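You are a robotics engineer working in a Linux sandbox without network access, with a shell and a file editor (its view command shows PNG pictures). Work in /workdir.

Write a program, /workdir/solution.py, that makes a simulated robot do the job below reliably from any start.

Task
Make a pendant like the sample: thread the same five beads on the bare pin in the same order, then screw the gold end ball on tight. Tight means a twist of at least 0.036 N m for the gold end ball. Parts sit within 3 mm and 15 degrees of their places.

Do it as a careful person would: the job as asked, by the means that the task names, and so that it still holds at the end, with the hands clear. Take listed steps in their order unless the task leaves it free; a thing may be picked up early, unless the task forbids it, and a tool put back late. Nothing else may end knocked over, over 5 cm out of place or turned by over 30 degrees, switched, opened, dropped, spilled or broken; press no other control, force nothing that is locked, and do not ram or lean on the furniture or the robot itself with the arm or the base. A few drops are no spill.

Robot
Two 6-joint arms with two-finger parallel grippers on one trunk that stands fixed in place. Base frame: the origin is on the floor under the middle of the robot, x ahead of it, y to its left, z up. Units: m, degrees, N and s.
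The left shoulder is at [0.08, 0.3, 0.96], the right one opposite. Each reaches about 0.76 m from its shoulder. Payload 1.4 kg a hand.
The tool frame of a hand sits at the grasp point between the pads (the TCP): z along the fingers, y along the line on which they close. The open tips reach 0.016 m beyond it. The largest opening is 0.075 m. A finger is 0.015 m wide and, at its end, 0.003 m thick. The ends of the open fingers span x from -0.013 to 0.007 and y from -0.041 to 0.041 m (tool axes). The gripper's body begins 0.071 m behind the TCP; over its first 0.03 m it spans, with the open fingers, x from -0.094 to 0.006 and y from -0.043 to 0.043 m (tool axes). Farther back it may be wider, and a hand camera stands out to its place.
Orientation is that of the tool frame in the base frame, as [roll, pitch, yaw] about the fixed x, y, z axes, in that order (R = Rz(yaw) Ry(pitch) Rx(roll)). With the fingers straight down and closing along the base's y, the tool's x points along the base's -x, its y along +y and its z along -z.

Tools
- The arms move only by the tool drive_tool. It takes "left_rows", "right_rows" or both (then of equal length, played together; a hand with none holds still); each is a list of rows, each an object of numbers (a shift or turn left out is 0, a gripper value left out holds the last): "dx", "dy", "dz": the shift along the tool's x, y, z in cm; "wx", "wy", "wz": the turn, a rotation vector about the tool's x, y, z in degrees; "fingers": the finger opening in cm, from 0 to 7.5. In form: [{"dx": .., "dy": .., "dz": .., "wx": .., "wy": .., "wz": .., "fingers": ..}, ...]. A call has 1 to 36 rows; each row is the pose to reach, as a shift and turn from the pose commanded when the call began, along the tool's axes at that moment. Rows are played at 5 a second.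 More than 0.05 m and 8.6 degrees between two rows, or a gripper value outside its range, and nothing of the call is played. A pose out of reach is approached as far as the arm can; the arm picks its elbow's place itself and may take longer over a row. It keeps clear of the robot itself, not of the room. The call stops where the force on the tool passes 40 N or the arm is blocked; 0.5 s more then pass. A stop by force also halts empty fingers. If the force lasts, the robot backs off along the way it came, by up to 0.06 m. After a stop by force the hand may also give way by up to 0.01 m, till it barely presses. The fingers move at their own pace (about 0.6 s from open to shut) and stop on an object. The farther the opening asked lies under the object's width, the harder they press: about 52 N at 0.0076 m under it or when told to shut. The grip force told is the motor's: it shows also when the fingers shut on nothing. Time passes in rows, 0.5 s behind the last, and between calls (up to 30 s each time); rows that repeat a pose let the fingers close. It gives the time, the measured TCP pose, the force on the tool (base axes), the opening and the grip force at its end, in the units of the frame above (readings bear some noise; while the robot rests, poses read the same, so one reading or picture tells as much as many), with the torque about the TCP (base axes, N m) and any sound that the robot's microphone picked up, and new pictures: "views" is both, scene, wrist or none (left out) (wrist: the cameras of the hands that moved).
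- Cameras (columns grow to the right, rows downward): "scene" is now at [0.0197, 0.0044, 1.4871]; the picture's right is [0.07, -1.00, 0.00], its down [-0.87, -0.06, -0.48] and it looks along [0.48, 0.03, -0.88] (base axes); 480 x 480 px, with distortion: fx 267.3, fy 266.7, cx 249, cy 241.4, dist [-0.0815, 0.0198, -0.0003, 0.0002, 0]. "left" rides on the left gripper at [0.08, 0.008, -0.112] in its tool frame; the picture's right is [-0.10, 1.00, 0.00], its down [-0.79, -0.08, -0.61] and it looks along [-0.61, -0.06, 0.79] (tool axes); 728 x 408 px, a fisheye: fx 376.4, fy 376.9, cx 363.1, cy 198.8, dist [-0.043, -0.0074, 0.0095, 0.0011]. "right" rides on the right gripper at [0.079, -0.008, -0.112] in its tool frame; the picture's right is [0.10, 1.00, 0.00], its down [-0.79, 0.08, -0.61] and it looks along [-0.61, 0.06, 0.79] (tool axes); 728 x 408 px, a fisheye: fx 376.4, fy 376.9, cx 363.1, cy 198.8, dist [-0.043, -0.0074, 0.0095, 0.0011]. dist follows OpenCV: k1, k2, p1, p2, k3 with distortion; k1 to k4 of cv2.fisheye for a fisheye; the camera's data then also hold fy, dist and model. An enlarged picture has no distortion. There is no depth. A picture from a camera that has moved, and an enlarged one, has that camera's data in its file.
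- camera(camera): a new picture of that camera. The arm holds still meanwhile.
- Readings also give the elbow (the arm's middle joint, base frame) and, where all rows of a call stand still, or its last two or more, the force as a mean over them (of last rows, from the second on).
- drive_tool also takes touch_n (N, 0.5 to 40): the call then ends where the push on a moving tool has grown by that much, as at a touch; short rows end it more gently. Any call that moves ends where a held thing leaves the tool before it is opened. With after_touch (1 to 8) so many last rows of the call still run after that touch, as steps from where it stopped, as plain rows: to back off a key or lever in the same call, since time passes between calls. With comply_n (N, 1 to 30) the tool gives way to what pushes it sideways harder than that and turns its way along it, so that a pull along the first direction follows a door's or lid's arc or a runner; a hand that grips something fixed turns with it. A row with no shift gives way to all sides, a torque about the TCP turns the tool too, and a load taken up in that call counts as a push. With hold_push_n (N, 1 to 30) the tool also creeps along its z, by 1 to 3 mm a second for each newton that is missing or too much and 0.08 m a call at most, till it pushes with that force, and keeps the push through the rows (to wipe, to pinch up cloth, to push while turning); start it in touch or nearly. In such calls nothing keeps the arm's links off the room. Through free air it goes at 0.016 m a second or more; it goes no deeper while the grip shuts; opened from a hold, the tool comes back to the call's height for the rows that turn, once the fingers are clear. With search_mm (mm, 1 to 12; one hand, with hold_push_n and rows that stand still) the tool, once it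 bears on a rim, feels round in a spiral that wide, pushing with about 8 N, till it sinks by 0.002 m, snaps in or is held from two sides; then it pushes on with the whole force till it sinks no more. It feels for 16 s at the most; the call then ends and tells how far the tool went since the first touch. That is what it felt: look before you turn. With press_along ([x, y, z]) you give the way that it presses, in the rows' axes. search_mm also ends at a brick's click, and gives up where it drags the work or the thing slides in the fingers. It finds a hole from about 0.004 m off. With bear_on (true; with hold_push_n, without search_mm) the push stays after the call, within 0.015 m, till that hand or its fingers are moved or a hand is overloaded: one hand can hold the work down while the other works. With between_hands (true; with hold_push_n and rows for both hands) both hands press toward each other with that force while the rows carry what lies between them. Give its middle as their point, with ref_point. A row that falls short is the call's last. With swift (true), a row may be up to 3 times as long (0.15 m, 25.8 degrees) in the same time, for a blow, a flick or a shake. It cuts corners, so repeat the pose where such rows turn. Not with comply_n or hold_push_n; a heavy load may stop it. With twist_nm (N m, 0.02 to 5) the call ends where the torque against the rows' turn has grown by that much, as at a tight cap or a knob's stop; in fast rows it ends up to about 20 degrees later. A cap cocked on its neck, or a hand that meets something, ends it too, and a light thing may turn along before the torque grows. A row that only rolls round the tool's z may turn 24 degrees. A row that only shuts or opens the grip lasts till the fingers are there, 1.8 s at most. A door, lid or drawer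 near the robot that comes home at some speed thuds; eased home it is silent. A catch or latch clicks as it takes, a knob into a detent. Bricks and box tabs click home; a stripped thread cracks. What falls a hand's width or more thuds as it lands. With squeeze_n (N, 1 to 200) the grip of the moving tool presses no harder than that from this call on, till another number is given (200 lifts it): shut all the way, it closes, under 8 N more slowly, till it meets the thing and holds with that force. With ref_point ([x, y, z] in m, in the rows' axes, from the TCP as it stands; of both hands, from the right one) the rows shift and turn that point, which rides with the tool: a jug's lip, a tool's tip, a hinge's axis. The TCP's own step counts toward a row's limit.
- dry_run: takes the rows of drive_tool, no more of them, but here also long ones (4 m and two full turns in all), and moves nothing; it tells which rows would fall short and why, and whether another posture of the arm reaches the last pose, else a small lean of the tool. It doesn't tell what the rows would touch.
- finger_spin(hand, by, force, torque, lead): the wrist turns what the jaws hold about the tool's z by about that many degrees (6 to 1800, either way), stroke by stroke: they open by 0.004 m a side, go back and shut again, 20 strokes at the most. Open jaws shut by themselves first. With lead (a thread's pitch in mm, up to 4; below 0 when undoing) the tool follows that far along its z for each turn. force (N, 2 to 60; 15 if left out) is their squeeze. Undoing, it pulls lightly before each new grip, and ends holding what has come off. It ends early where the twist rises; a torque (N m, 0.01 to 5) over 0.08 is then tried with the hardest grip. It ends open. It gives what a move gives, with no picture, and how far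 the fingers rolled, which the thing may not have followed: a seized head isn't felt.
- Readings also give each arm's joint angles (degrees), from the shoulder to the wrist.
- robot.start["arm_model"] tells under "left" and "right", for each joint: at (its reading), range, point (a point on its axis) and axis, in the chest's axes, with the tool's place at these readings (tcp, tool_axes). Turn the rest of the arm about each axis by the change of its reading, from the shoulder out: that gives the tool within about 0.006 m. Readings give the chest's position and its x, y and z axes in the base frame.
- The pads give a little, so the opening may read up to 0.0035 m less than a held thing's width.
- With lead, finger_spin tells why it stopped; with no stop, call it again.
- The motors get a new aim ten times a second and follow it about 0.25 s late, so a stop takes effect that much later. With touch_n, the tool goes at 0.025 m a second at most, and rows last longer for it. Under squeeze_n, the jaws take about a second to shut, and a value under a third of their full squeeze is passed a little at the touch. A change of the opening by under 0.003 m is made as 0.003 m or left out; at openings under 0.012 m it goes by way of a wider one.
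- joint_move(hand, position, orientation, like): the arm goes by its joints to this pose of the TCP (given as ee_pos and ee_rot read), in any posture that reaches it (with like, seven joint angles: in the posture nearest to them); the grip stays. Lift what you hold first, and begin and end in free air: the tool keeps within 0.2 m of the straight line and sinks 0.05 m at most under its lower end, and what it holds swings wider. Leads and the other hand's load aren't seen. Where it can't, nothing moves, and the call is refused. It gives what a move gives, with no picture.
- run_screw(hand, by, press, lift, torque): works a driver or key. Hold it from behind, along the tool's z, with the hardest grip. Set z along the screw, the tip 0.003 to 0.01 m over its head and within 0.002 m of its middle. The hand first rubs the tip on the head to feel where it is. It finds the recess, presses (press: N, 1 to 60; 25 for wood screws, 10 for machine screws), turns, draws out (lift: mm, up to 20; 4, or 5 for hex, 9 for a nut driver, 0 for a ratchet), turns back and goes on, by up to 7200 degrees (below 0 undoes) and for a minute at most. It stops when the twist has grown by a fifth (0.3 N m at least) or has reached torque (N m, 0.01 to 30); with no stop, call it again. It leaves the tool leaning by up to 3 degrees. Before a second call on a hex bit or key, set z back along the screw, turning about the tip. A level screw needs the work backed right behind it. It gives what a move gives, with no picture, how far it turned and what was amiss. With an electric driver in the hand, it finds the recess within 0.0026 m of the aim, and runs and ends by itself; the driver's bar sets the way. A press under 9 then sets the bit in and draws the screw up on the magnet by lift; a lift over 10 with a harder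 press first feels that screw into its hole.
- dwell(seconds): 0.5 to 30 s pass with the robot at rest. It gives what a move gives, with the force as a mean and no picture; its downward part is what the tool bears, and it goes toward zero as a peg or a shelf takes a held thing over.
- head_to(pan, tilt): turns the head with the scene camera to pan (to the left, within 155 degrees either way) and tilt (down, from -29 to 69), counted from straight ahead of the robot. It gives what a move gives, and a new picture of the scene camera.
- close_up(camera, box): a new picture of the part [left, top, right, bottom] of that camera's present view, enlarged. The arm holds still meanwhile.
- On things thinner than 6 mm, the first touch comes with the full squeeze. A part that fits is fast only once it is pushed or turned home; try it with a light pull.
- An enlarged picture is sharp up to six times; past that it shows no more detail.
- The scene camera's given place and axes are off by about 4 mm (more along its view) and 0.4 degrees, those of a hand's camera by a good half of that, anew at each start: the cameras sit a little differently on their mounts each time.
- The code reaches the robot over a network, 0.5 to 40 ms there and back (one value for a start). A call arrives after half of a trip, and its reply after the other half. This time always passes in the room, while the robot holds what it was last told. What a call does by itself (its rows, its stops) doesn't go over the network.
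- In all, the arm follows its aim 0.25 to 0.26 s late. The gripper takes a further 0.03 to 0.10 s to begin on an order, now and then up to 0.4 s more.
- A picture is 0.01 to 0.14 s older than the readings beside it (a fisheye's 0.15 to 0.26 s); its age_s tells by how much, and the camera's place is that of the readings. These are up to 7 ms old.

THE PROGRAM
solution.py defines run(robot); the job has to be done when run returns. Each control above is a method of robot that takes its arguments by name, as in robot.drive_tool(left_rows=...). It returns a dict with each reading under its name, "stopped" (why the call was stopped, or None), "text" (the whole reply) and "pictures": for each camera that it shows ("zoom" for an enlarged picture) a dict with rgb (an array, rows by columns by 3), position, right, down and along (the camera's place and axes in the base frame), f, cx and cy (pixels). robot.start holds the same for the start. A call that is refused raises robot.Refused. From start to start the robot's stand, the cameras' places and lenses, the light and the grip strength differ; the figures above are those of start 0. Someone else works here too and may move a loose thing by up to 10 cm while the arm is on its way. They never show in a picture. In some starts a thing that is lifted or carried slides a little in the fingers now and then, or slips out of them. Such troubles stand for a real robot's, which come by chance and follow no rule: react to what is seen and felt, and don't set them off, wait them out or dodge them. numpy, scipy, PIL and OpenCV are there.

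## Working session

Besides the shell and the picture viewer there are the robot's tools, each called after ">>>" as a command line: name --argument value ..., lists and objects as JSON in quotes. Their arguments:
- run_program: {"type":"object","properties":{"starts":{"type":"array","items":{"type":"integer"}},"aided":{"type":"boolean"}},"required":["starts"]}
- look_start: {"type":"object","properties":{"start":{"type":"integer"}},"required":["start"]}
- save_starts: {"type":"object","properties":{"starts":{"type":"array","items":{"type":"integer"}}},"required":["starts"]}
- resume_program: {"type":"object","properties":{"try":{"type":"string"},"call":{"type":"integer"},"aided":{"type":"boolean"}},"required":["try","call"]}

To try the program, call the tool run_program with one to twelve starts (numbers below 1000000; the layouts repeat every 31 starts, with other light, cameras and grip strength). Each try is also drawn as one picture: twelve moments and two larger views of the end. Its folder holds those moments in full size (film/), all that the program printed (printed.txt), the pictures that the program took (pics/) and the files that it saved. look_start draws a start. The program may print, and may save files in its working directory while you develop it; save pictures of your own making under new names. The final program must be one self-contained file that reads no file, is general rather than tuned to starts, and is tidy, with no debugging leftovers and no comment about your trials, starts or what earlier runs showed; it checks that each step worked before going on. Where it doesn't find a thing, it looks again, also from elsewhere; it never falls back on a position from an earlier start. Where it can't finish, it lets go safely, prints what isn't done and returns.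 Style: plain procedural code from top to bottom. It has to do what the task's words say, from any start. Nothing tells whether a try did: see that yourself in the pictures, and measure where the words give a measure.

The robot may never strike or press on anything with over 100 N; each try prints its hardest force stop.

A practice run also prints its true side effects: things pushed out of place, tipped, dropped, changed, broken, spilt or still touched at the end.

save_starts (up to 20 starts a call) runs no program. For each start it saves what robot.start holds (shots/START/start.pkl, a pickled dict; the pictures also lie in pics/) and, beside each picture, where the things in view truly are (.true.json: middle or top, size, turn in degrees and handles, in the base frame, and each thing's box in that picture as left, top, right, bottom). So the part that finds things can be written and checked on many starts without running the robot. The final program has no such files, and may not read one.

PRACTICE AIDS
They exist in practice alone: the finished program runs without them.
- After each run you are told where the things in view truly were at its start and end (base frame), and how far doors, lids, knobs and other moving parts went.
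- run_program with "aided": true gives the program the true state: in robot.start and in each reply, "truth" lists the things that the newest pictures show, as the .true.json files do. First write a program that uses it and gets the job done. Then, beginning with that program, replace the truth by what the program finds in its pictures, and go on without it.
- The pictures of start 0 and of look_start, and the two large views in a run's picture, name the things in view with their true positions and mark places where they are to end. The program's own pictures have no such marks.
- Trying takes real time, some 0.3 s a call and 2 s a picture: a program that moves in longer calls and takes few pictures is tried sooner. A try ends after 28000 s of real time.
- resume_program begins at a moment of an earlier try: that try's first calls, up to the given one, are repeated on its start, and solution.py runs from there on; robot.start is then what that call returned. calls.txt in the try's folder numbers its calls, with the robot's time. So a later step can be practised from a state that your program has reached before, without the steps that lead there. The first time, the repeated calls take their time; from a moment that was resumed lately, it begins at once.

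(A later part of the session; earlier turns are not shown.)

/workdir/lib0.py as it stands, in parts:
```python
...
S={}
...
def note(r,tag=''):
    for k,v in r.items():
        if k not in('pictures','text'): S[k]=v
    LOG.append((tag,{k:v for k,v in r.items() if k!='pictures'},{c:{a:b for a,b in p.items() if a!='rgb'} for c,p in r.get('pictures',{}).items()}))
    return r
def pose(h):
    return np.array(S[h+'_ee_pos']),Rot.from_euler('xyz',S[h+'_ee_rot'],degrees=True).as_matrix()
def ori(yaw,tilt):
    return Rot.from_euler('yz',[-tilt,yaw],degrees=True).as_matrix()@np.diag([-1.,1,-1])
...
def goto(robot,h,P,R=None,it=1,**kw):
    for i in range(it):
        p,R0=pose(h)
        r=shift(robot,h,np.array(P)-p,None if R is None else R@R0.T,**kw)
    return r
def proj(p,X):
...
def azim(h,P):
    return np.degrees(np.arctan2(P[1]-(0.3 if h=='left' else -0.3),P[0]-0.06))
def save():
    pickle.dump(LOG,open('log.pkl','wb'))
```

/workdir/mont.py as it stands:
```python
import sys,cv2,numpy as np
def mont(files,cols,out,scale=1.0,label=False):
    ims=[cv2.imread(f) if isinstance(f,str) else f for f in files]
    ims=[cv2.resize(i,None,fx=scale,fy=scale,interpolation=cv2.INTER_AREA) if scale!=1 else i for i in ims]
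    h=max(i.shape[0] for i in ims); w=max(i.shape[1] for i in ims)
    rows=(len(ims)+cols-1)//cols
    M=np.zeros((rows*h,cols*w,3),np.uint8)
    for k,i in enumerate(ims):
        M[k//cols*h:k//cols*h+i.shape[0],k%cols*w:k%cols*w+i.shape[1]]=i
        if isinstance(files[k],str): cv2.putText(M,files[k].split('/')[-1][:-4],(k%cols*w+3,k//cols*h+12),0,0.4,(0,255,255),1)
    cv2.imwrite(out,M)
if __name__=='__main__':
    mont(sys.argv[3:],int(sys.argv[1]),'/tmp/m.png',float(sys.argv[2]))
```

View /tmp/m.png

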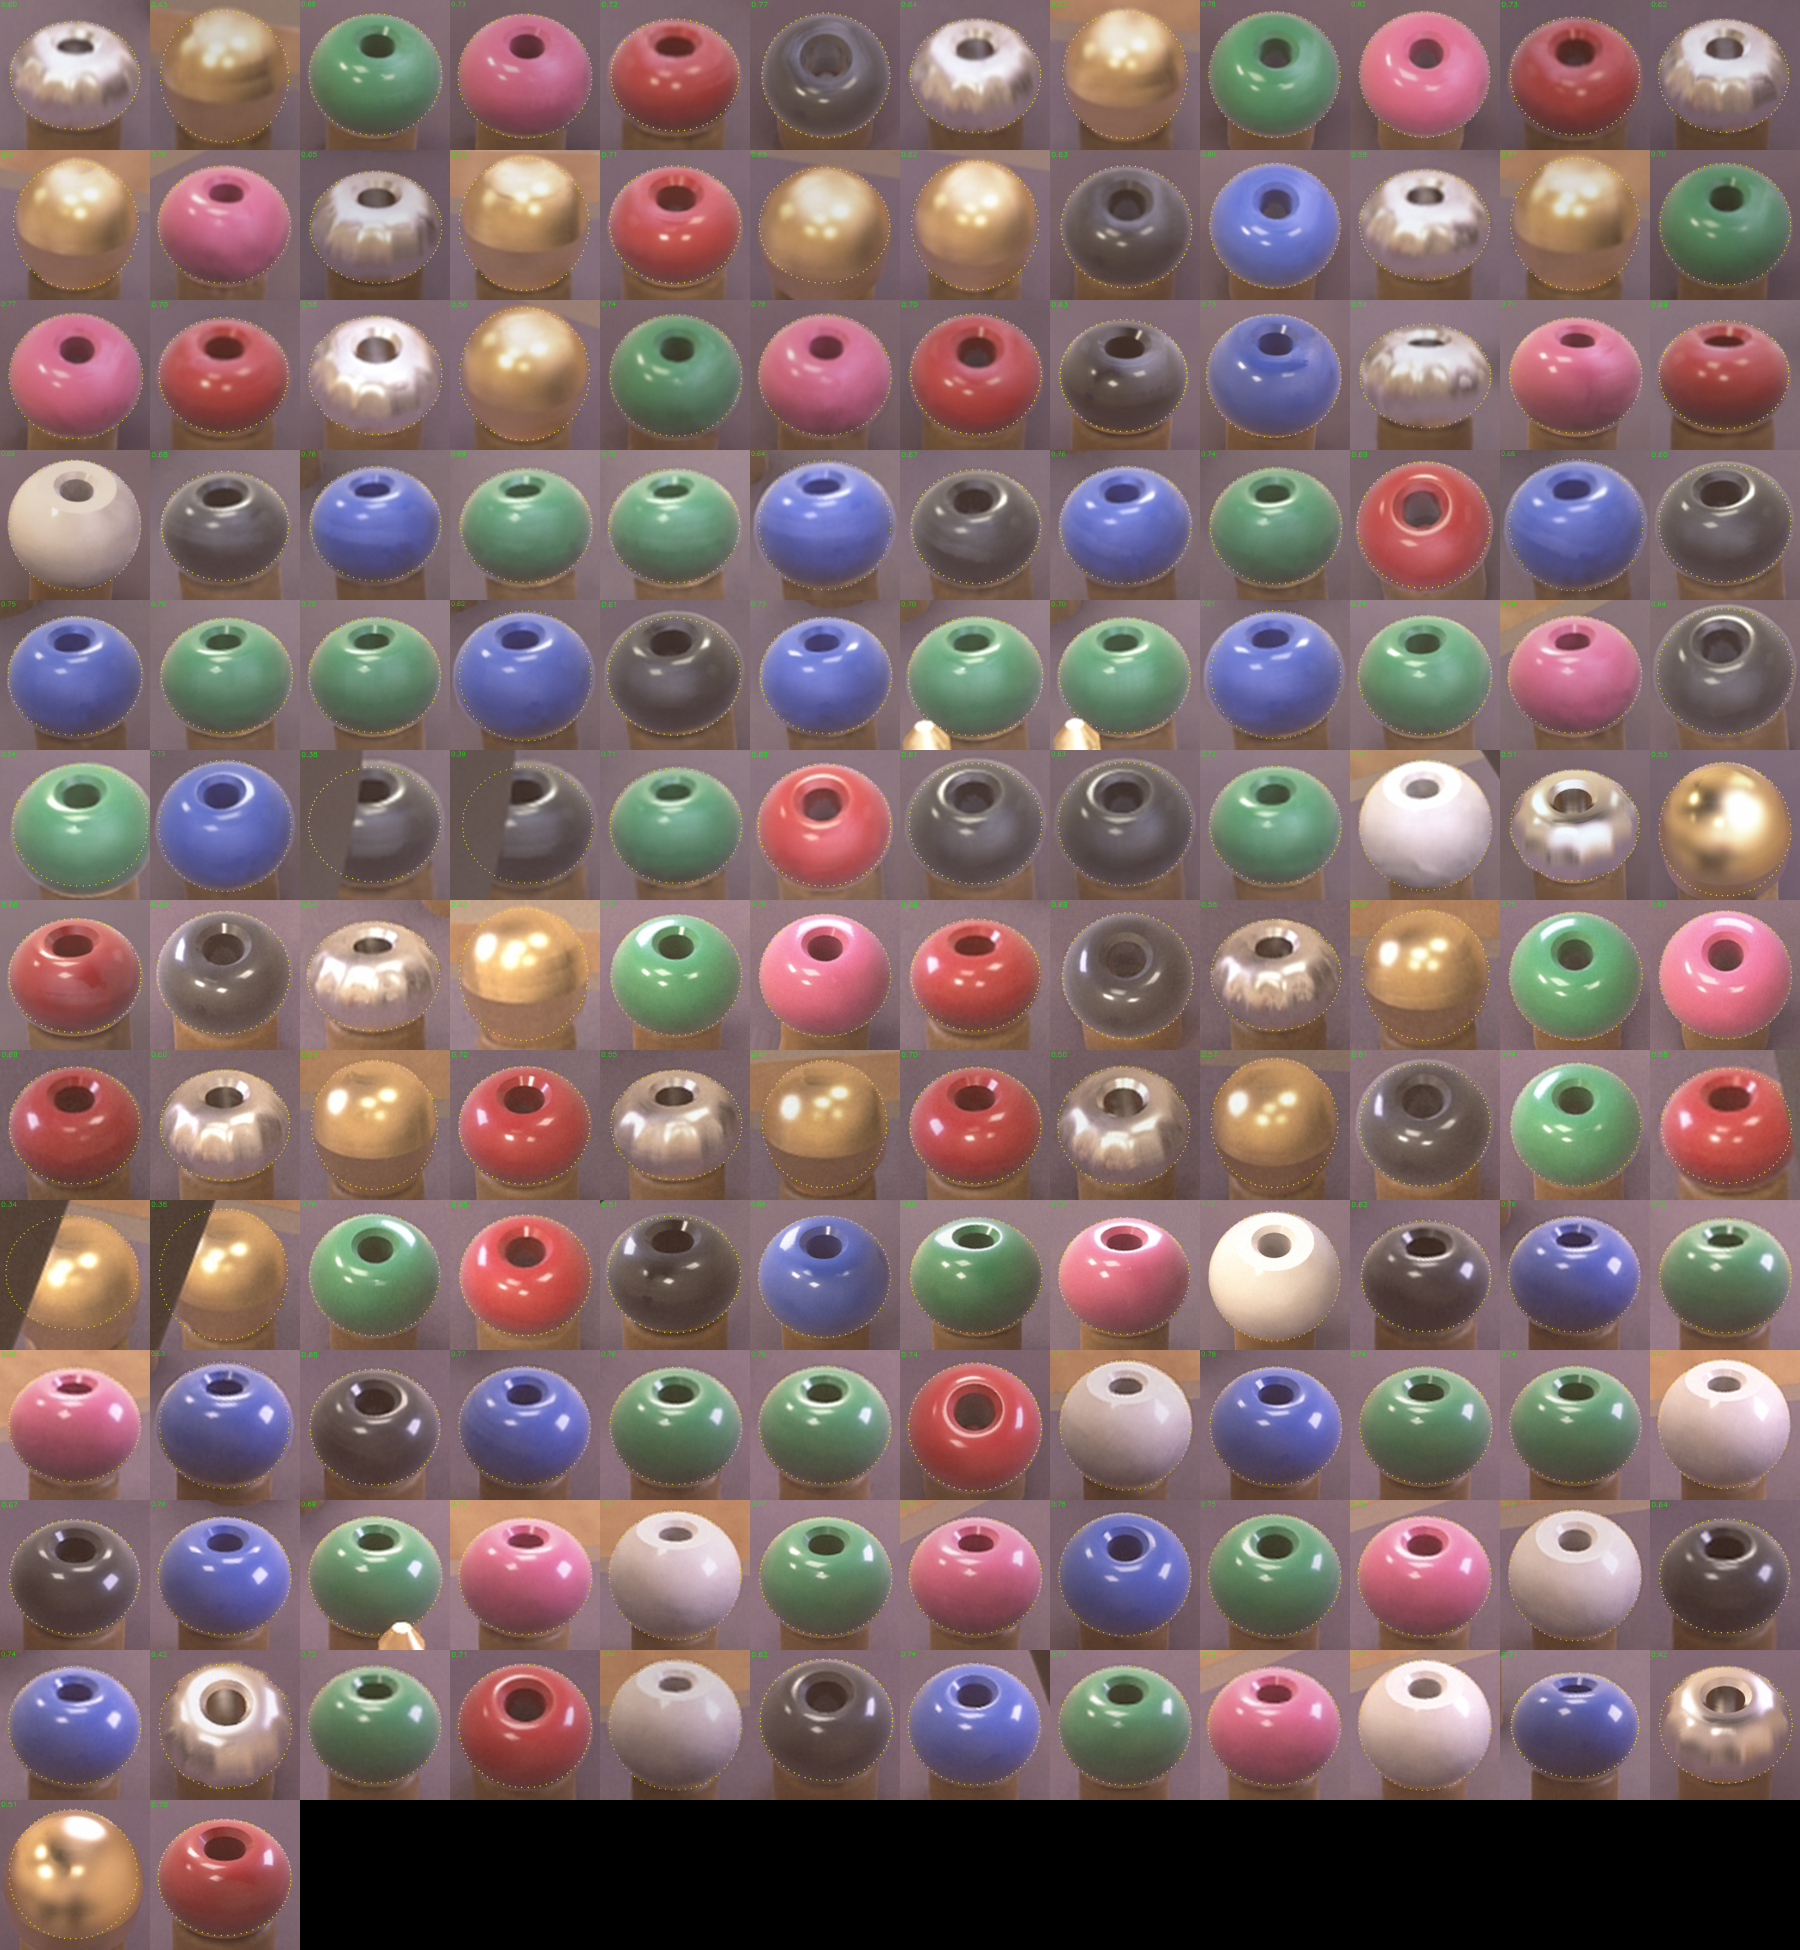

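```bash
cd /workdir; cat > e5.py <<'E'
def zoom_at(robot,h,X,half=60):
    p=note(robot.camera(camera=h))['pictures'][h]
    u,v=proj(p,X)
    u=np.clip(u,half,728-half); v=np.clip(v,half,408-half)
    return note(robot.close_up(camera=h,box=[int(u-half),int(v-half),int(u+half),int(v+half)]))
def run(robot):
    note(robot.start)
    T={t['name']:np.array(t['centre']) for t in robot.start['truth']}
    pin=T['sample pendant']-[0.05,-0.135,0]; pin[2]=0.896
    for h in('left','right'):
        goto(robot,h,pose(h)[0]+[0,0,0.08],fingers=0.03,hold=3)
        p,R=pose(h)
        note(robot.close_up(camera=h,box=[303,110,423,230]))
    if abs(pin[1]-0.05)>0.01: save(); return
    h='right'
    goto(robot,h,pin+[0,0,0.05],ori(50,35),fingers=0.016,it=2)
    a=np.radians(-40)
    goto(robot,'left',pin+[0,0,0.085]-0.17*np.array([np.cos(a),np.sin(a),0]),ori(-40,40),it=2)
    zoom_at(robot,'left',pose(h)[0],50)
    goto(robot,h,pin+[0,0,0.05],ori(15,35),it=2)
    zoom_at(robot,'left',pose(h)[0],50)
    print(S['right_ee_pos'],S['left_ee_pos'])
    save()
E
cat lib0.py e5.py > solution.py
```

```text
(no output)
```

>>> run_program --starts '[1,4,6]' --aided true

```text
start 1: the program ran to its end; ended at 15 s after 14 calls; force stops 0; side effects: none; picture: runs/009_start1/film.png
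truly, at the start (base frame, m): green glass bead middle [0.505, 0.16, 0.824], turned -90.0 degrees; fluted silver bead middle [0.425, -0.06, 0.823], turned -90.0 degrees; white pearl bead middle [0.43, 0.205, 0.825], turned -90.0 degrees; pink glass bead middle [0.505, 0.205, 0.824], turned -90.0 degrees; black glass bead middle [0.43, 0.115, 0.823], turned -90.0 degrees; gold end ball middle [0.425, -0.105, 0.826], turned -90.0 degrees; blue glass bead middle [0.43, 0.16, 0.824], turned -90.0 degrees; packing drawer middle [0.553, 0.3, 0.699], slid to 0.0 (shut 0.0, open 0.28); sample pendant middle [0.525, -0.085, 0.861], turned -90.0 degrees; bare pendant pin middle [0.475, 0.05, 0.857], turned -90.0 degrees; bead board middle [0.475, 0.05, 0.816], turned -90.0 degrees; red glass bead middle [0.425, -0.015, 0.823], turned -90.0 degrees; terminal enter key middle [0.651, -0.124, 0.827], slid to -0.0 (shut 0.0, open 0.002); terminal zero key middle [0.651, -0.1, 0.827], slid to -0.0 (shut 0.0, open 0.002); terminal nine key middle [0.672, -0.124, 0.827], slid to -0.0 (shut 0.0, open 0.002); terminal clear key middle [0.651, -0.076, 0.827], slid to -0.0 (shut 0.0, open 0.002)
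truly, at the end (base frame, m): green glass bead middle [0.505, 0.16, 0.824], turned -90.0 degrees; fluted silver bead middle [0.425, -0.06, 0.823], turned -90.0 degrees; white pearl bead middle [0.43, 0.205, 0.825], turned -90.0 degrees; pink glass bead middle [0.505, 0.205, 0.824], turned -90.0 degrees; black glass bead middle [0.43, 0.115, 0.823], turned -90.0 degrees; gold end ball middle [0.425, -0.105, 0.826], turned -90.0 degrees; bare pendant pin middle [0.475, 0.05, 0.857], turned -90.0 degrees; bead board middle [0.475, 0.05, 0.816], turned -90.0 degrees; red glass bead middle [0.425, -0.015, 0.823], turned -90.0 degrees; sample pendant middle [0.525, -0.085, 0.861], turned -90.0 degrees; blue glass bead middle [0.43, 0.16, 0.824], turned -90.0 degrees; terminal clear key middle [0.651, -0.076, 0.827], slid to -0.0 (shut 0.0, open 0.002); pink gift card middle [0.68, 0.015, 0.8], turned -2.0 degrees; terminal zero key middle [0.651, -0.1, 0.827], slid to -0.0 (shut 0.0, open 0.002); terminal seven key middle [0.672, -0.076, 0.827], slid to -0.0 (shut 0.0, open 0.002); terminal enter key middle [0.651, -0.124, 0.827], slid to -0.0 (shut 0.0, open 0.002)
truly, parts that move: packing drawer slides from 0 (shut) to 280 (open) mm: 0 at the start, 0 to 0 on the way, 0 at the end; terminal enter key slides from 0 (shut) to 2 (open) mm: -0 at the start, -0 to -0 on the way, -0 at the end; terminal zero key slides from 0 (shut) to 2 (open) mm: -0 at the start, -0 to -0 on the way, -0 at the end; terminal nine key slides from 0 (shut) to 2 (open) mm: -0 at the start, -0 to -0 on the way, -0 at the end; terminal clear key slides from 0 (shut) to 2 (open) mm: -0 at the start, -0 to -0 on the way, -0 at the end; terminal seven key slides from 0 (shut) to 2 (open) mm: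 -0 at the start, -0 to -0 on the way, -0 at the end; terminal eight key slides from 0 (shut) to 2 (open) mm: -0 at the start, -0 to -0 on the way, -0 at the end; terminal four key slides from 0 (shut) to 2 (open) mm: -0 at the start, -0 to -0 on the way, -0 at the end
[0.4747, 0.0501, 0.9458] [0.3441, 0.1582, 0.9814]

start 4: the program ran to its end; ended at 4 s after 4 calls; force stops 0; side effects: none; picture: runs/009_start4/film.png
truly, at the start (base frame, m): green glass bead middle [0.505, 0.01, 0.824], turned -90.0 degrees; fluted silver bead middle [0.425, -0.21, 0.823], turned -90.0 degrees; white pearl bead middle [0.43, 0.055, 0.825], turned -90.0 degrees; pink glass bead middle [0.505, 0.055, 0.824], turned -90.0 degrees; black glass bead middle [0.43, -0.035, 0.823], turned -90.0 degrees; gold end ball middle [0.425, -0.255, 0.826], turned -90.0 degrees; sample pendant middle [0.525, -0.235, 0.861], turned -90.0 degrees; red glass bead middle [0.425, -0.165, 0.823], turned -90.0 degrees; bare pendant pin middle [0.475, -0.1, 0.857], turned -90.0 degrees; bead board middle [0.475, -0.1, 0.816], turned -90.0 degrees; terminal enter key middle [0.651, -0.274, 0.827], slid to -0.0 (shut 0.0, open 0.002); terminal zero key middle [0.651, -0.25, 0.827], slid to -0.0 (shut 0.0, open 0.002); terminal clear key middle [0.651, -0.226, 0.827], slid to -0.0 (shut 0.0, open 0.002); terminal nine key middle [0.672, -0.274, 0.827], slid to -0.0 (shut 0.0, open 0.002); terminal eight key middle [0.672, -0.25, 0.827], slid to -0.0 (shut 0.0, open 0.002); packing drawer middle [0.553, 0.15, 0.699], slid to 0.0 (shut 0.0, open 0.28)
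truly, at the end (base frame, m): green glass bead middle [0.505, 0.01, 0.824], turned -90.0 degrees; fluted silver bead middle [0.425, -0.21, 0.823], turned -90.0 degrees; white pearl bead middle [0.43, 0.055, 0.825], turned -90.0 degrees; pink glass bead middle [0.505, 0.055, 0.824], turned -90.0 degrees; black glass bead middle [0.43, -0.035, 0.823], turned -90.0 degrees; gold end ball middle [0.425, -0.255, 0.826], turned -90.0 degrees; sample pendant middle [0.525, -0.235, 0.861], turned -90.0 degrees; red glass bead middle [0.425, -0.165, 0.823], turned -90.0 degrees; bare pendant pin middle [0.475, -0.1, 0.857], turned -90.0 degrees; bead board middle [0.475, -0.1, 0.816], turned -90.0 degrees; terminal enter key middle [0.651, -0.274, 0.827], slid to -0.0 (shut 0.0, open 0.002); terminal zero key middle [0.651, -0.25, 0.827], slid to -0.0 (shut 0.0, open 0.002); terminal clear key middle [0.651, -0.226, 0.827], slid to -0.0 (shut 0.0, open 0.002); terminal nine key middle [0.672, -0.274, 0.827], slid to -0.0 (shut 0.0, open 0.002); terminal eight key middle [0.672, -0.25, 0.827], slid to -0.0 (shut 0.0, open 0.002); terminal seven key middle [0.672, -0.226, 0.827], slid to -0.0 (shut 0.0, open 0.002)
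truly, parts that move: terminal enter key slides from 0 (shut) to 2 (open) mm: -0 at the start, -0 to -0 on the way, -0 at the end; terminal zero key slides from 0 (shut) to 2 (open) mm: -0 at the start, -0 to -0 on the way, -0 at the end; terminal clear key slides from 0 (shut) to 2 (open) mm: -0 at the start, -0 to -0 on the way, -0 at the end; terminal nine key slides from 0 (shut) to 2 (open) mm: -0 at the start, -0 to -0 on the way, -0 at the end; terminal eight key slides from 0 (shut) to 2 (open) mm: -0 at the start, -0 to -0 on the way, -0 at the end; packing drawer slides from 0 (shut) to 280 (open) mm: 0 at the start, 0 to 0 on the way, 0 at the end; terminal seven key slides from 0 (shut) to 2 (open) mm: -0 at the start, -0 to -0 on the way, -0 at the end

start 6: the program ran to its end; ended at 4 s after 4 calls; force stops 0; side effects: none; picture: runs/009_start6/film.png
truly, at the start (base frame, m): green glass bead middle [0.405, 0.06, 0.824], turned -90.0 degrees; fluted silver bead middle [0.325, -0.16, 0.823], turned -90.0 degrees; white pearl bead middle [0.33, 0.105, 0.825], turned -90.0 degrees; pink glass bead middle [0.405, 0.105, 0.824], turned -90.0 degrees; black glass bead middle [0.33, 0.015, 0.823], turned -90.0 degrees; gold end ball middle [0.325, -0.205, 0.826], turned -90.0 degrees; sample pendant middle [0.425, -0.185, 0.861], turned -90.0 degrees; terminal enter key middle [0.551, -0.224, 0.827], slid to -0.0 (shut 0.0, open 0.002); terminal zero key middle [0.551, -0.2, 0.827], slid to -0.0 (shut 0.0, open 0.002); terminal nine key middle [0.572, -0.224, 0.827], slid to -0.0 (shut 0.0, open 0.002); terminal clear key middle [0.551, -0.176, 0.827], slid to -0.0 (shut 0.0, open 0.002); terminal eight key middle [0.572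, -0.2, 0.827], slid to -0.0 (shut 0.0, open 0.002); red glass bead middle [0.325, -0.115, 0.823], turned -90.0 degrees; terminal six key middle [0.593, -0.224, 0.827], slid to -0.0 (shut 0.0, open 0.002); packing drawer middle [0.453, 0.2, 0.699], slid to 0.0 (shut 0.0, open 0.28); terminal seven key middle [0.572, -0.176, 0.827], slid to -0.0 (shut 0.0, open 0.002)
truly, at the end (base frame, m): green glass bead middle [0.405, 0.06, 0.824], turned -90.0 degrees; fluted silver bead middle [0.325, -0.16, 0.823], turned -90.0 degrees; white pearl bead middle [0.33, 0.105, 0.825], turned -90.0 degrees; pink glass bead middle [0.405, 0.105, 0.824], turned -90.0 degrees; black glass bead middle [0.33, 0.015, 0.823], turned -90.0 degrees; gold end ball middle [0.325, -0.205, 0.826], turned -90.0 degrees; sample pendant middle [0.425, -0.185, 0.861], turned -90.0 degrees; terminal enter key middle [0.551, -0.224, 0.827], slid to -0.0 (shut 0.0, open 0.002); terminal zero key middle [0.551, -0.2, 0.827], slid to -0.0 (shut 0.0, open 0.002); terminal nine key middle [0.572, -0.224, 0.827], slid to -0.0 (shut 0.0, open 0.002); terminal clear key middle [0.551, -0.176, 0.827], slid to -0.0 (shut 0.0, open 0.002); terminal eight key middle [0.572, -0.2, 0.827], slid to -0.0 (shut 0.0, open 0.002); red glass bead middle [0.325, -0.115, 0.823], turned -90.0 degrees; terminal six key middle [0.593, -0.224, 0.827], slid to -0.0 (shut 0.0, open 0.002); terminal seven key middle [0.572, -0.176, 0.827], slid to -0.0 (shut 0.0, open 0.002); terminal five key middle [0.593, -0.2, 0.827], slid to -0.0 (shut 0.0, open 0.002)
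truly, parts that move: terminal enter key slides from 0 (shut) to 2 (open) mm: -0 at the start, -0 to -0 on the way, -0 at the end; terminal zero key slides from 0 (shut) to 2 (open) mm: -0 at the start, -0 to -0 on the way, -0 at the end; terminal nine key slides from 0 (shut) to 2 (open) mm: -0 at the start, -0 to -0 on the way, -0 at the end; terminal clear key slides from 0 (shut) to 2 (open) mm: -0 at the start, -0 to -0 on the way, -0 at the end; terminal eight key slides from 0 (shut) to 2 (open) mm: -0 at the start, -0 to -0 on the way, -0 at the end; terminal six key slides from 0 (shut) to 2 (open) mm: -0 at the start, -0 to -0 on the way, -0 at the end; packing drawer slides from 0 (shut) to 280 (open) mm: 0 at the start, 0 to 0 on the way, 0 at the end; terminal seven key slides from 0 (shut) to 2 (open) mm: -0 at the start, -0 to -0 on the way, -0 at the end
```

```bash
cd /workdir; ls runs/009_start1/pics | grep png | tr '\n' ' '; python3 - <<'E'
import glob,cv2
from mont import mont
z=sorted(glob.glob('runs/009_start1/pics/*zoom.png'))
f=z[:2]+sorted(glob.glob('runs/009_start4/pics/*zoom.png'))+z[2:]+sorted(glob.glob('runs/009_start1/pics/*left.png'))[-1:]+sorted(glob.glob('runs/009_start6/pics/*zoom.png'))[1:]
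mont(f,4,'/tmp/m.png',0.5)
E
```

```text
000_left.png 000_right.png 000_scene.png 002_zoom.png 004_zoom.png 010_left.png 011_zoom.png 015_left.png 016_zoom.png 
```

View /tmp/m.png

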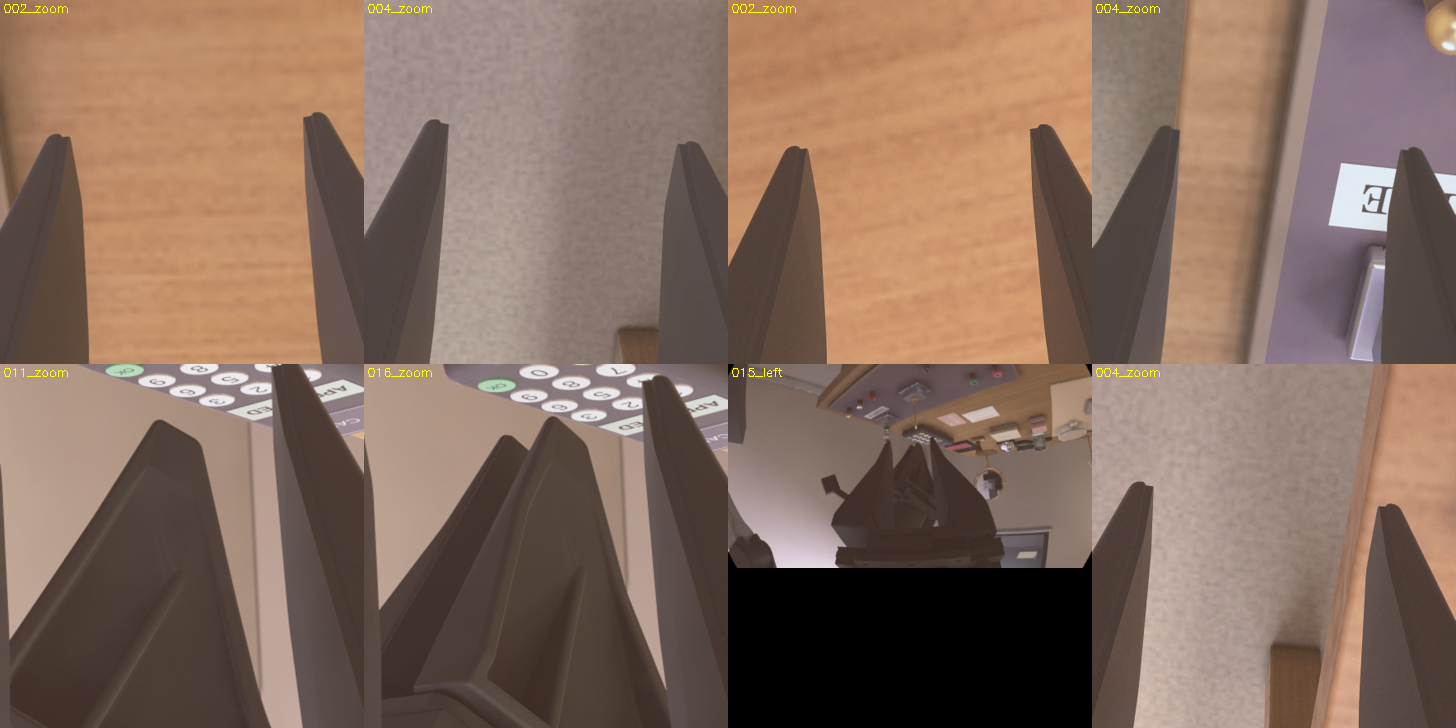

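```bash
cd /workdir; cat > e6.py <<'E'
def run(robot):
    note(robot.start)
    T={t['name']:np.array(t['centre']) for t in robot.start['truth']}
    pin=T['sample pendant']-[0.05,-0.135,0]; pin[2]=0
    for h in('left','right'):
        goto(robot,h,pose(h)[0]+[0,0,0.08],fingers=0.03)
        goto(robot,h,[0.33,0.36 if h=='left' else -0.40,0.98])
    out={'pin':pin}
    def keep(k,r,c):
        p=dict(r['pictures'][c]); p['rgb']=cv2.imencode('.png',p['rgb'])[1]; out[k]=(p,dict(S)); return p
    p=keep('scene',note(robot.head_to(pan=np.degrees(np.arctan2(pin[1],pin[0])),tilt=58)),'scene')
    for k,dy in (('tileL',0.1),('tileR',-0.1)):
        u,v=proj(p,pin+[0,dy,0.83])
        keep(k,robot.close_up(camera='scene',box=[int(u-42),int(v-42),int(u+42),int(v+42)]),'zoom')
    for h in('left','right'):
        home=pose(h)
        keep('tips'+h,robot.close_up(camera=h,box=[303,110,423,230]),'zoom')
        sg=1 if h=='left' else -1
        for i,(d,dy,tilt) in enumerate([((-0.075,0.07*sg,0.945),0,25),((-0.01,0,0.945),0,35)]):
            P=pin+d
            goto(robot,h,P,ori(azim(h,P)+dy,tilt),fingers=0.075)
            p=keep(f'{h}{i}',note(robot.camera(camera=h)),h)
            keep(f'{h}{i}z',robot.close_up(camera=h,box=[180,0,548,230]),'zoom')
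            if h=='right' and i==0:
                u,v=proj(p,pin+[0.05,-0.135,0.868])
                v=max(v,90); u=np.clip(u,90,630)
                keep('sample',robot.close_up(camera=h,box=[int(u-90),int(v-90),int(u+90),int(v+90)]),'zoom')
        goto(robot,h,*home)
    pickle.dump(out,open('d6.pkl','wb'))
E
cat lib0.py e6.py > solution.py
```

```text
(no output)
```

>>> run_program --starts '[2,3,6,7,9,13]' --aided true

```text
start 2: the program ran to its end; ended at 28 s after 24 calls; force stops 0; side effects: none; picture: runs/010_start2/film.png
truly, at the start (base frame, m): green glass bead middle [0.455, 0.16, 0.824], turned -90.0 degrees; fluted silver bead middle [0.375, -0.06, 0.823], turned -90.0 degrees; white pearl bead middle [0.38, 0.205, 0.825], turned -90.0 degrees; pink glass bead middle [0.455, 0.205, 0.824], turned -90.0 degrees; black glass bead middle [0.38, 0.115, 0.823], turned -90.0 degrees; gold end ball middle [0.375, -0.105, 0.826], turned -90.0 degrees; blue glass bead middle [0.38, 0.16, 0.824], turned -90.0 degrees; packing drawer middle [0.503, 0.3, 0.699], slid to 0.0 (shut 0.0, open 0.28); sample pendant middle [0.475, -0.085, 0.861], turned -90.0 degrees; bare pendant pin middle [0.425, 0.05, 0.857], turned -90.0 degrees; bead board middle [0.425, 0.05, 0.816], turned -90.0 degrees; terminal enter key middle [0.601, -0.124, 0.827], slid to -0.0 (shut 0.0, open 0.002); terminal zero key middle [0.601, -0.1, 0.827], slid to -0.0 (shut 0.0, open 0.002); terminal nine key middle [0.622, -0.124, 0.827], slid to -0.0 (shut 0.0, open 0.002); red glass bead middle [0.375, -0.015, 0.823], turned -90.0 degrees; terminal eight key middle [0.622, -0.1, 0.827], slid to -0.0 (shut 0.0, open 0.002)
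truly, at the end (base frame, m): green glass bead middle [0.455, 0.16, 0.824], turned -90.0 degrees; fluted silver bead middle [0.375, -0.06, 0.823], turned -90.0 degrees; white pearl bead middle [0.38, 0.205, 0.825], turned -90.0 degrees; pink glass bead middle [0.455, 0.205, 0.824], turned -90.0 degrees; black glass bead middle [0.38, 0.115, 0.823], turned -90.0 degrees; gold end ball middle [0.375, -0.105, 0.826], turned -90.0 degrees; blue glass bead middle [0.38, 0.16, 0.824], turned -90.0 degrees; packing drawer middle [0.503, 0.3, 0.699], slid to 0.0 (shut 0.0, open 0.28); bare pendant pin middle [0.425, 0.05, 0.857], turned -90.0 degrees; sample pendant middle [0.475, -0.085, 0.861], turned -90.0 degrees; bead board middle [0.425, 0.05, 0.816], turned -90.0 degrees; red glass bead middle [0.375, -0.015, 0.823], turned -90.0 degrees; guarantee card middle [0.65, 0.098, 0.8], turned -90.0 degrees; terminal clear key middle [0.601, -0.076, 0.827], slid to -0.0 (shut 0.0, open 0.002)
truly, parts that move: packing drawer slides from 0 (shut) to 280 (open) mm: 0 at the start, 0 to 0 on the way, 0 at the end; terminal enter key slides from 0 (shut) to 2 (open) mm: -0 at the start, -0 to -0 on the way, -0 at the end; terminal zero key slides from 0 (shut) to 2 (open) mm: -0 at the start, -0 to -0 on the way, -0 at the end; terminal nine key slides from 0 (shut) to 2 (open) mm: -0 at the start, -0 to -0 on the way, -0 at the end; terminal eight key slides from 0 (shut) to 2 (open) mm: -0 at the start, -0 to -0 on the way, -0 at the end; terminal six key slides from 0 (shut) to 2 (open) mm: -0 at the start, -0 to -0 on the way, -0 at the end; terminal clear key slides from 0 (shut) to 2 (open) mm: -0 at the start, -0 to -0 on the way, -0 at the end; terminal five key slides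 from 0 (shut) to 2 (open) mm: -0 at the start, -0 to -0 on the way, -0 at the end

start 3: the program ran to its end; ended at 28 s after 24 calls; force stops 0; side effects: none; picture: runs/010_start3/film.png
truly, at the start (base frame, m): green glass bead middle [0.455, -0.04, 0.824], turned -90.0 degrees; fluted silver bead middle [0.375, -0.26, 0.823], turned -90.0 degrees; white pearl bead middle [0.38, 0.005, 0.825], turned -90.0 degrees; pink glass bead middle [0.455, 0.005, 0.824], turned -90.0 degrees; black glass bead middle [0.38, -0.085, 0.823], turned -90.0 degrees; gold end ball middle [0.375, -0.305, 0.826], turned -90.0 degrees; sample pendant middle [0.475, -0.285, 0.861], turned -90.0 degrees; red glass bead middle [0.375, -0.215, 0.823], turned -90.0 degrees; bare pendant pin middle [0.425, -0.15, 0.857], turned -90.0 degrees; bead board middle [0.425, -0.15, 0.816], turned -90.0 degrees; terminal zero key middle [0.601, -0.3, 0.827], slid to -0.0 (shut 0.0, open 0.002); terminal enter key middle [0.601, -0.324, 0.827], slid to -0.0 (shut 0.0, open 0.002); terminal clear key middle [0.601, -0.276, 0.827], slid to -0.0 (shut 0.0, open 0.002); terminal eight key middle [0.622, -0.3, 0.827], slid to -0.0 (shut 0.0, open 0.002); terminal nine key middle [0.622, -0.324, 0.827], slid to -0.0 (shut 0.0, open 0.002); terminal seven key middle [0.622, -0.276, 0.827], slid to -0.0 (shut 0.0, open 0.002)
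truly, at the end (base frame, m): green glass bead middle [0.455, -0.04, 0.824], turned -90.0 degrees; fluted silver bead middle [0.375, -0.26, 0.823], turned -90.0 degrees; white pearl bead middle [0.38, 0.005, 0.825], turned -90.0 degrees; pink glass bead middle [0.455, 0.005, 0.824], turned -90.0 degrees; black glass bead middle [0.38, -0.085, 0.823], turned -90.0 degrees; gold end ball middle [0.375, -0.305, 0.826], turned -90.0 degrees; sample pendant middle [0.475, -0.285, 0.861], turned -90.0 degrees; red glass bead middle [0.375, -0.215, 0.823], turned -90.0 degrees; bare pendant pin middle [0.425, -0.15, 0.857], turned -90.0 degrees; bead board middle [0.425, -0.15, 0.816], turned -90.0 degrees; terminal enter key middle [0.601, -0.324, 0.827], slid to -0.0 (shut 0.0, open 0.002); terminal zero key middle [0.601, -0.3, 0.827], slid to -0.0 (shut 0.0, open 0.002); terminal clear key middle [0.601, -0.276, 0.827], slid to -0.0 (shut 0.0, open 0.002); terminal nine key middle [0.622, -0.324, 0.827], slid to -0.0 (shut 0.0, open 0.002); terminal eight key middle [0.622, -0.3, 0.827], slid to -0.0 (shut 0.0, open 0.002); terminal seven key middle [0.622, -0.276, 0.827], slid to -0.0 (shut 0.0, open 0.002)
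truly, parts that move: terminal zero key slides from 0 (shut) to 2 (open) mm: -0 at the start, -0 to -0 on the way, -0 at the end; terminal enter key slides from 0 (shut) to 2 (open) mm: -0 at the start, -0 to -0 on the way, -0 at the end; terminal clear key slides from 0 (shut) to 2 (open) mm: -0 at the start, -0 to -0 on the way, -0 at the end; terminal eight key slides from 0 (shut) to 2 (open) mm: -0 at the start, -0 to -0 on the way, -0 at the end; terminal nine key slides from 0 (shut) to 2 (open) mm: -0 at the start, -0 to -0 on the way, -0 at the end; terminal seven key slides from 0 (shut) to 2 (open) mm: -0 at the start, -0 to -0 on the way, -0 at the end; packing drawer slides from 0 (shut) to 280 (open) mm: 0 at the start, 0 to 0 on the way, 0 at the end; terminal six key slides from 0 (shut) to 2 (open) mm: -0 at the start, -0 to -0 on the way, -0 at the end

start 6: the program ran to its end; ended at 27 s after 24 calls; force stops 0; side effects: none; picture: runs/010_start6/film.png
truly, at the start (base frame, m): green glass bead middle [0.405, 0.06, 0.824], turned -90.0 degrees; fluted silver bead middle [0.325, -0.16, 0.823], turned -90.0 degrees; white pearl bead middle [0.33, 0.105, 0.825], turned -90.0 degrees; pink glass bead middle [0.405, 0.105, 0.824], turned -90.0 degrees; black glass bead middle [0.33, 0.015, 0.823], turned -90.0 degrees; gold end ball middle [0.325, -0.205, 0.826], turned -90.0 degrees; sample pendant middle [0.425, -0.185, 0.861], turned -90.0 degrees; terminal enter key middle [0.551, -0.224, 0.827], slid to -0.0 (shut 0.0, open 0.002); terminal zero key middle [0.551, -0.2, 0.827], slid to -0.0 (shut 0.0, open 0.002); terminal nine key middle [0.572, -0.224, 0.827], slid to -0.0 (shut 0.0, open 0.002); terminal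 clear key middle [0.551, -0.176, 0.827], slid to -0.0 (shut 0.0, open 0.002); terminal eight key middle [0.572, -0.2, 0.827], slid to -0.0 (shut 0.0, open 0.002); red glass bead middle [0.325, -0.115, 0.823], turned -90.0 degrees; terminal six key middle [0.593, -0.224, 0.827], slid to -0.0 (shut 0.0, open 0.002); packing drawer middle [0.453, 0.2, 0.699], slid to 0.0 (shut 0.0, open 0.28); terminal seven key middle [0.572, -0.176, 0.827], slid to -0.0 (shut 0.0, open 0.002)
truly, at the end (base frame, m): green glass bead middle [0.405, 0.06, 0.824], turned -90.0 degrees; fluted silver bead middle [0.325, -0.16, 0.823], turned -90.0 degrees; white pearl bead middle [0.33, 0.105, 0.825], turned -90.0 degrees; pink glass bead middle [0.405, 0.105, 0.824], turned -90.0 degrees; black glass bead middle [0.33, 0.015, 0.823], turned -90.0 degrees; gold end ball middle [0.325, -0.205, 0.826], turned -90.0 degrees; sample pendant middle [0.425, -0.185, 0.861], turned -90.0 degrees; red glass bead middle [0.325, -0.115, 0.823], turned -90.0 degrees; terminal zero key middle [0.551, -0.2, 0.827], slid to -0.0 (shut 0.0, open 0.002); blue glass bead middle [0.33, 0.06, 0.824], turned -90.0 degrees; terminal eight key middle [0.572, -0.2, 0.827], slid to -0.0 (shut 0.0, open 0.002); terminal clear key middle [0.551, -0.176, 0.827], slid to -0.0 (shut 0.0, open 0.002); packing drawer middle [0.453, 0.2, 0.699], slid to 0.0 (shut 0.0, open 0.28); terminal seven key middle [0.572, -0.176, 0.827], slid to -0.0 (shut 0.0, open 0.002); bare pendant pin middle [0.375, -0.05, 0.857], turned -90.0 degrees; bead board middle [0.375, -0.05, 0.816], turned -90.0 degrees
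truly, parts that move: terminal enter key slides from 0 (shut) to 2 (open) mm: -0 at the start, -0 to -0 on the way, -0 at the end; terminal zero key slides from 0 (shut) to 2 (open) mm: -0 at the start, -0 to -0 on the way, -0 at the end; terminal nine key slides from 0 (shut) to 2 (open) mm: -0 at the start, -0 to -0 on the way, -0 at the end; terminal clear key slides from 0 (shut) to 2 (open) mm: -0 at the start, -0 to -0 on the way, -0 at the end; terminal eight key slides from 0 (shut) to 2 (open) mm: -0 at the start, -0 to -0 on the way, -0 at the end; terminal six key slides from 0 (shut) to 2 (open) mm: -0 at the start, -0 to -0 on the way, -0 at the end; packing drawer slides from 0 (shut) to 280 (open) mm: 0 at the start, 0 to 0 on the way, 0 at the end; terminal seven key slides from 0 (shut) to 2 (open) mm: -0 at the start, -0 to -0 on the way, -0 at the end

start 7: the program ran to its end; ended at 29 s after 24 calls; force stops 0; side effects: none; picture: runs/010_start7/film.png
truly, at the start (base frame, m): green glass bead middle [0.555, 0.11, 0.824], turned -90.0 degrees; fluted silver bead middle [0.475, -0.11, 0.823], turned -90.0 degrees; white pearl bead middle [0.48, 0.155, 0.825], turned -90.0 degrees; pink glass bead middle [0.555, 0.155, 0.824], turned -90.0 degrees; black glass bead middle [0.48, 0.065, 0.823], turned -90.0 degrees; gold end ball middle [0.475, -0.155, 0.826], turned -90.0 degrees; blue glass bead middle [0.48, 0.11, 0.824], turned -90.0 degrees; sample pendant middle [0.575, -0.135, 0.861], turned -90.0 degrees; red glass bead middle [0.475, -0.065, 0.823], turned -90.0 degrees; packing drawer middle [0.603, 0.25, 0.699], slid to 0.0 (shut 0.0, open 0.28); bare pendant pin middle [0.525, 0.0, 0.857], turned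 -90.0 degrees; bead board middle [0.525, 0.0, 0.816], turned -90.0 degrees; terminal enter key middle [0.701, -0.174, 0.827], slid to -0.0 (shut 0.0, open 0.002); terminal zero key middle [0.701, -0.15, 0.827], slid to -0.0 (shut 0.0, open 0.002); terminal clear key middle [0.701, -0.126, 0.827], slid to -0.0 (shut 0.0, open 0.002); terminal eight key middle [0.722, -0.15, 0.827], slid to -0.0 (shut 0.0, open 0.002)
truly, at the end (base frame, m): green glass bead middle [0.555, 0.11, 0.824], turned -90.0 degrees; fluted silver bead middle [0.475, -0.11, 0.823], turned -90.0 degrees; white pearl bead middle [0.48, 0.155, 0.825], turned -90.0 degrees; pink glass bead middle [0.555, 0.155, 0.824], turned -90.0 degrees; black glass bead middle [0.48, 0.065, 0.823], turned -90.0 degrees; gold end ball middle [0.475, -0.155, 0.826], turned -90.0 degrees; blue glass bead middle [0.48, 0.11, 0.824], turned -90.0 degrees; sample pendant middle [0.575, -0.135, 0.861], turned -90.0 degrees; red glass bead middle [0.475, -0.065, 0.823], turned -90.0 degrees; packing drawer middle [0.603, 0.25, 0.699], slid to 0.0 (shut 0.0, open 0.28); bare pendant pin middle [0.525, 0.0, 0.857], turned -90.0 degrees; bead board middle [0.525, 0.0, 0.816], turned -90.0 degrees
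truly, parts that move: packing drawer slides from 0 (shut) to 280 (open) mm: 0 at the start, 0 to 0 on the way, 0 at the end; terminal enter key slides from 0 (shut) to 2 (open) mm: -0 at the start, -0 to -0 on the way, -0 at the end; terminal zero key slides from 0 (shut) to 2 (open) mm: -0 at the start, -0 to -0 on the way, -0 at the end; terminal clear key slides from 0 (shut) to 2 (open) mm: -0 at the start, -0 to -0 on the way, -0 at the end; terminal eight key slides from 0 (shut) to 2 (open) mm: -0 at the start, -0 to -0 on the way, -0 at the end; terminal six key slides from 0 (shut) to 2 (open) mm: -0 at the start, -0 to -0 on the way, -0 at the end; terminal seven key slides from 0 (shut) to 2 (open) mm: -0 at the start, -0 to -0 on the way, -0 at the end

start 9: the program ran to its end; ended at 28 s after 24 calls; force stops 0; side effects: none; picture: runs/010_start9/film.png
truly, at the start (base frame, m): green glass bead middle [0.455, 0.11, 0.824], turned -90.0 degrees; fluted silver bead middle [0.375, -0.11, 0.823], turned -90.0 degrees; white pearl bead middle [0.38, 0.155, 0.825], turned -90.0 degrees; pink glass bead middle [0.455, 0.155, 0.824], turned -90.0 degrees; black glass bead middle [0.38, 0.065, 0.823], turned -90.0 degrees; gold end ball middle [0.375, -0.155, 0.826], turned -90.0 degrees; sample pendant middle [0.475, -0.135, 0.861], turned -90.0 degrees; blue glass bead middle [0.38, 0.11, 0.824], turned -90.0 degrees; packing drawer middle [0.503, 0.25, 0.699], slid to 0.0 (shut 0.0, open 0.28); red glass bead middle [0.375, -0.065, 0.823], turned -90.0 degrees; terminal enter key middle [0.601, -0.174, 0.827], slid to -0.0 (shut 0.0, open 0.002); terminal zero key middle [0.601, -0.15, 0.827], slid to -0.0 (shut 0.0,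 open 0.002); terminal nine key middle [0.622, -0.174, 0.827], slid to -0.0 (shut 0.0, open 0.002); terminal clear key middle [0.601, -0.126, 0.827], slid to -0.0 (shut 0.0, open 0.002); terminal eight key middle [0.622, -0.15, 0.827], slid to -0.0 (shut 0.0, open 0.002); terminal six key middle [0.643, -0.174, 0.827], slid to -0.0 (shut 0.0, open 0.002)
truly, at the end (base frame, m): green glass bead middle [0.455, 0.11, 0.824], turned -90.0 degrees; fluted silver bead middle [0.375, -0.11, 0.823], turned -90.0 degrees; white pearl bead middle [0.38, 0.155, 0.825], turned -90.0 degrees; pink glass bead middle [0.455, 0.155, 0.824], turned -90.0 degrees; black glass bead middle [0.38, 0.065, 0.823], turned -90.0 degrees; gold end ball middle [0.375, -0.155, 0.826], turned -90.0 degrees; blue glass bead middle [0.38, 0.11, 0.824], turned -90.0 degrees; sample pendant middle [0.475, -0.135, 0.861], turned -90.0 degrees; packing drawer middle [0.503, 0.25, 0.699], slid to 0.0 (shut 0.0, open 0.28); red glass bead middle [0.375, -0.065, 0.823], turned -90.0 degrees; terminal enter key middle [0.601, -0.174, 0.827], slid to -0.0 (shut 0.0, open 0.002); bare pendant pin middle [0.425, 0.0, 0.857], turned -90.0 degrees; terminal zero key middle [0.601, -0.15, 0.827], slid to -0.0 (shut 0.0, open 0.002); terminal eight key middle [0.622, -0.15, 0.827], slid to -0.0 (shut 0.0, open 0.002); terminal clear key middle [0.601, -0.126, 0.827], slid to -0.0 (shut 0.0, open 0.002); bead board middle [0.425, 0.0, 0.816], turned -90.0 degrees
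truly, parts that move: packing drawer slides from 0 (shut) to 280 (open) mm: 0 at the start, 0 to 0 on the way, 0 at the end; terminal enter key slides from 0 (shut) to 2 (open) mm: -0 at the start, -0 to -0 on the way, -0 at the end; terminal zero key slides from 0 (shut) to 2 (open) mm: -0 at the start, -0 to -0 on the way, -0 at the end; terminal nine key slides from 0 (shut) to 2 (open) mm: -0 at the start, -0 to -0 on the way, -0 at the end; terminal clear key slides from 0 (shut) to 2 (open) mm: -0 at the start, -0 to -0 on the way, -0 at the end; terminal eight key slides from 0 (shut) to 2 (open) mm: -0 at the start, -0 to -0 on the way, -0 at the end; terminal six key slides from 0 (shut) to 2 (open) mm: -0 at the start, -0 to -0 on the way, -0 at the end; terminal seven key slides from 0 (shut) to 2 (open) mm: -0 at the start, -0 to -0 on the way, -0 at the end

start 13: the program ran to its end; ended at 28 s after 24 calls; force stops 0; side effects: none; picture: runs/010_start13/film.png
truly, at the start (base frame, m): green glass bead middle [0.505, 0.01, 0.824], turned -90.0 degrees; fluted silver bead middle [0.425, -0.21, 0.823], turned -90.0 degrees; white pearl bead middle [0.43, 0.055, 0.825], turned -90.0 degrees; pink glass bead middle [0.505, 0.055, 0.824], turned -90.0 degrees; black glass bead middle [0.43, -0.035, 0.823], turned -90.0 degrees; gold end ball middle [0.425, -0.255, 0.826], turned -90.0 degrees; sample pendant middle [0.525, -0.235, 0.861], turned -90.0 degrees; red glass bead middle [0.425, -0.165, 0.823], turned -90.0 degrees; bare pendant pin middle [0.475, -0.1, 0.857], turned -90.0 degrees; bead board middle [0.475, -0.1, 0.816], turned -90.0 degrees; terminal enter key middle [0.651, -0.274, 0.827], slid to -0.0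 (shut 0.0, open 0.002); terminal zero key middle [0.651, -0.25, 0.827], slid to -0.0 (shut 0.0, open 0.002); terminal clear key middle [0.651, -0.226, 0.827], slid to -0.0 (shut 0.0, open 0.002); terminal nine key middle [0.672, -0.274, 0.827], slid to -0.0 (shut 0.0, open 0.002); terminal eight key middle [0.672, -0.25, 0.827], slid to -0.0 (shut 0.0, open 0.002); packing drawer middle [0.553, 0.15, 0.699], slid to 0.0 (shut 0.0, open 0.28)
truly, at the end (base frame, m): green glass bead middle [0.505, 0.01, 0.824], turned -90.0 degrees; fluted silver bead middle [0.425, -0.21, 0.823], turned -90.0 degrees; white pearl bead middle [0.43, 0.055, 0.825], turned -90.0 degrees; pink glass bead middle [0.505, 0.055, 0.824], turned -90.0 degrees; black glass bead middle [0.43, -0.035, 0.823], turned -90.0 degrees; gold end ball middle [0.425, -0.255, 0.826], turned -90.0 degrees; sample pendant middle [0.525, -0.235, 0.861], turned -90.0 degrees; red glass bead middle [0.425, -0.165, 0.823], turned -90.0 degrees; bare pendant pin middle [0.475, -0.1, 0.857], turned -90.0 degrees; bead board middle [0.475, -0.1, 0.816], turned -90.0 degrees; terminal enter key middle [0.651, -0.274, 0.827], slid to -0.0 (shut 0.0, open 0.002); terminal zero key middle [0.651, -0.25, 0.827], slid to -0.0 (shut 0.0, open 0.002); blue glass bead middle [0.43, 0.01, 0.824], turned -90.0 degrees; terminal nine key middle [0.672, -0.274, 0.827], slid to -0.0 (shut 0.0, open 0.002); terminal clear key middle [0.651, -0.226, 0.827], slid to -0.0 (shut 0.0, open 0.002); terminal eight key middle [0.672, -0.25, 0.827], slid to -0.0 (shut 0.0, open 0.002)
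truly, parts that move: terminal enter key slides from 0 (shut) to 2 (open) mm: -0 at the start, -0 to -0 on the way, -0 at the end; terminal zero key slides from 0 (shut) to 2 (open) mm: -0 at the start, -0 to -0 on the way, -0 at the end; terminal clear key slides from 0 (shut) to 2 (open) mm: -0 at the start, -0 to -0 on the way, -0 at the end; terminal nine key slides from 0 (shut) to 2 (open) mm: -0 at the start, -0 to -0 on the way, -0 at the end; terminal eight key slides from 0 (shut) to 2 (open) mm: -0 at the start, -0 to -0 on the way, -0 at the end; packing drawer slides from 0 (shut) to 280 (open) mm: 0 at the start, 0 to 0 on the way, 0 at the end; terminal seven key slides from 0 (shut) to 2 (open) mm: -0 at the start, -0 to -0 on the way, -0 at the end
```

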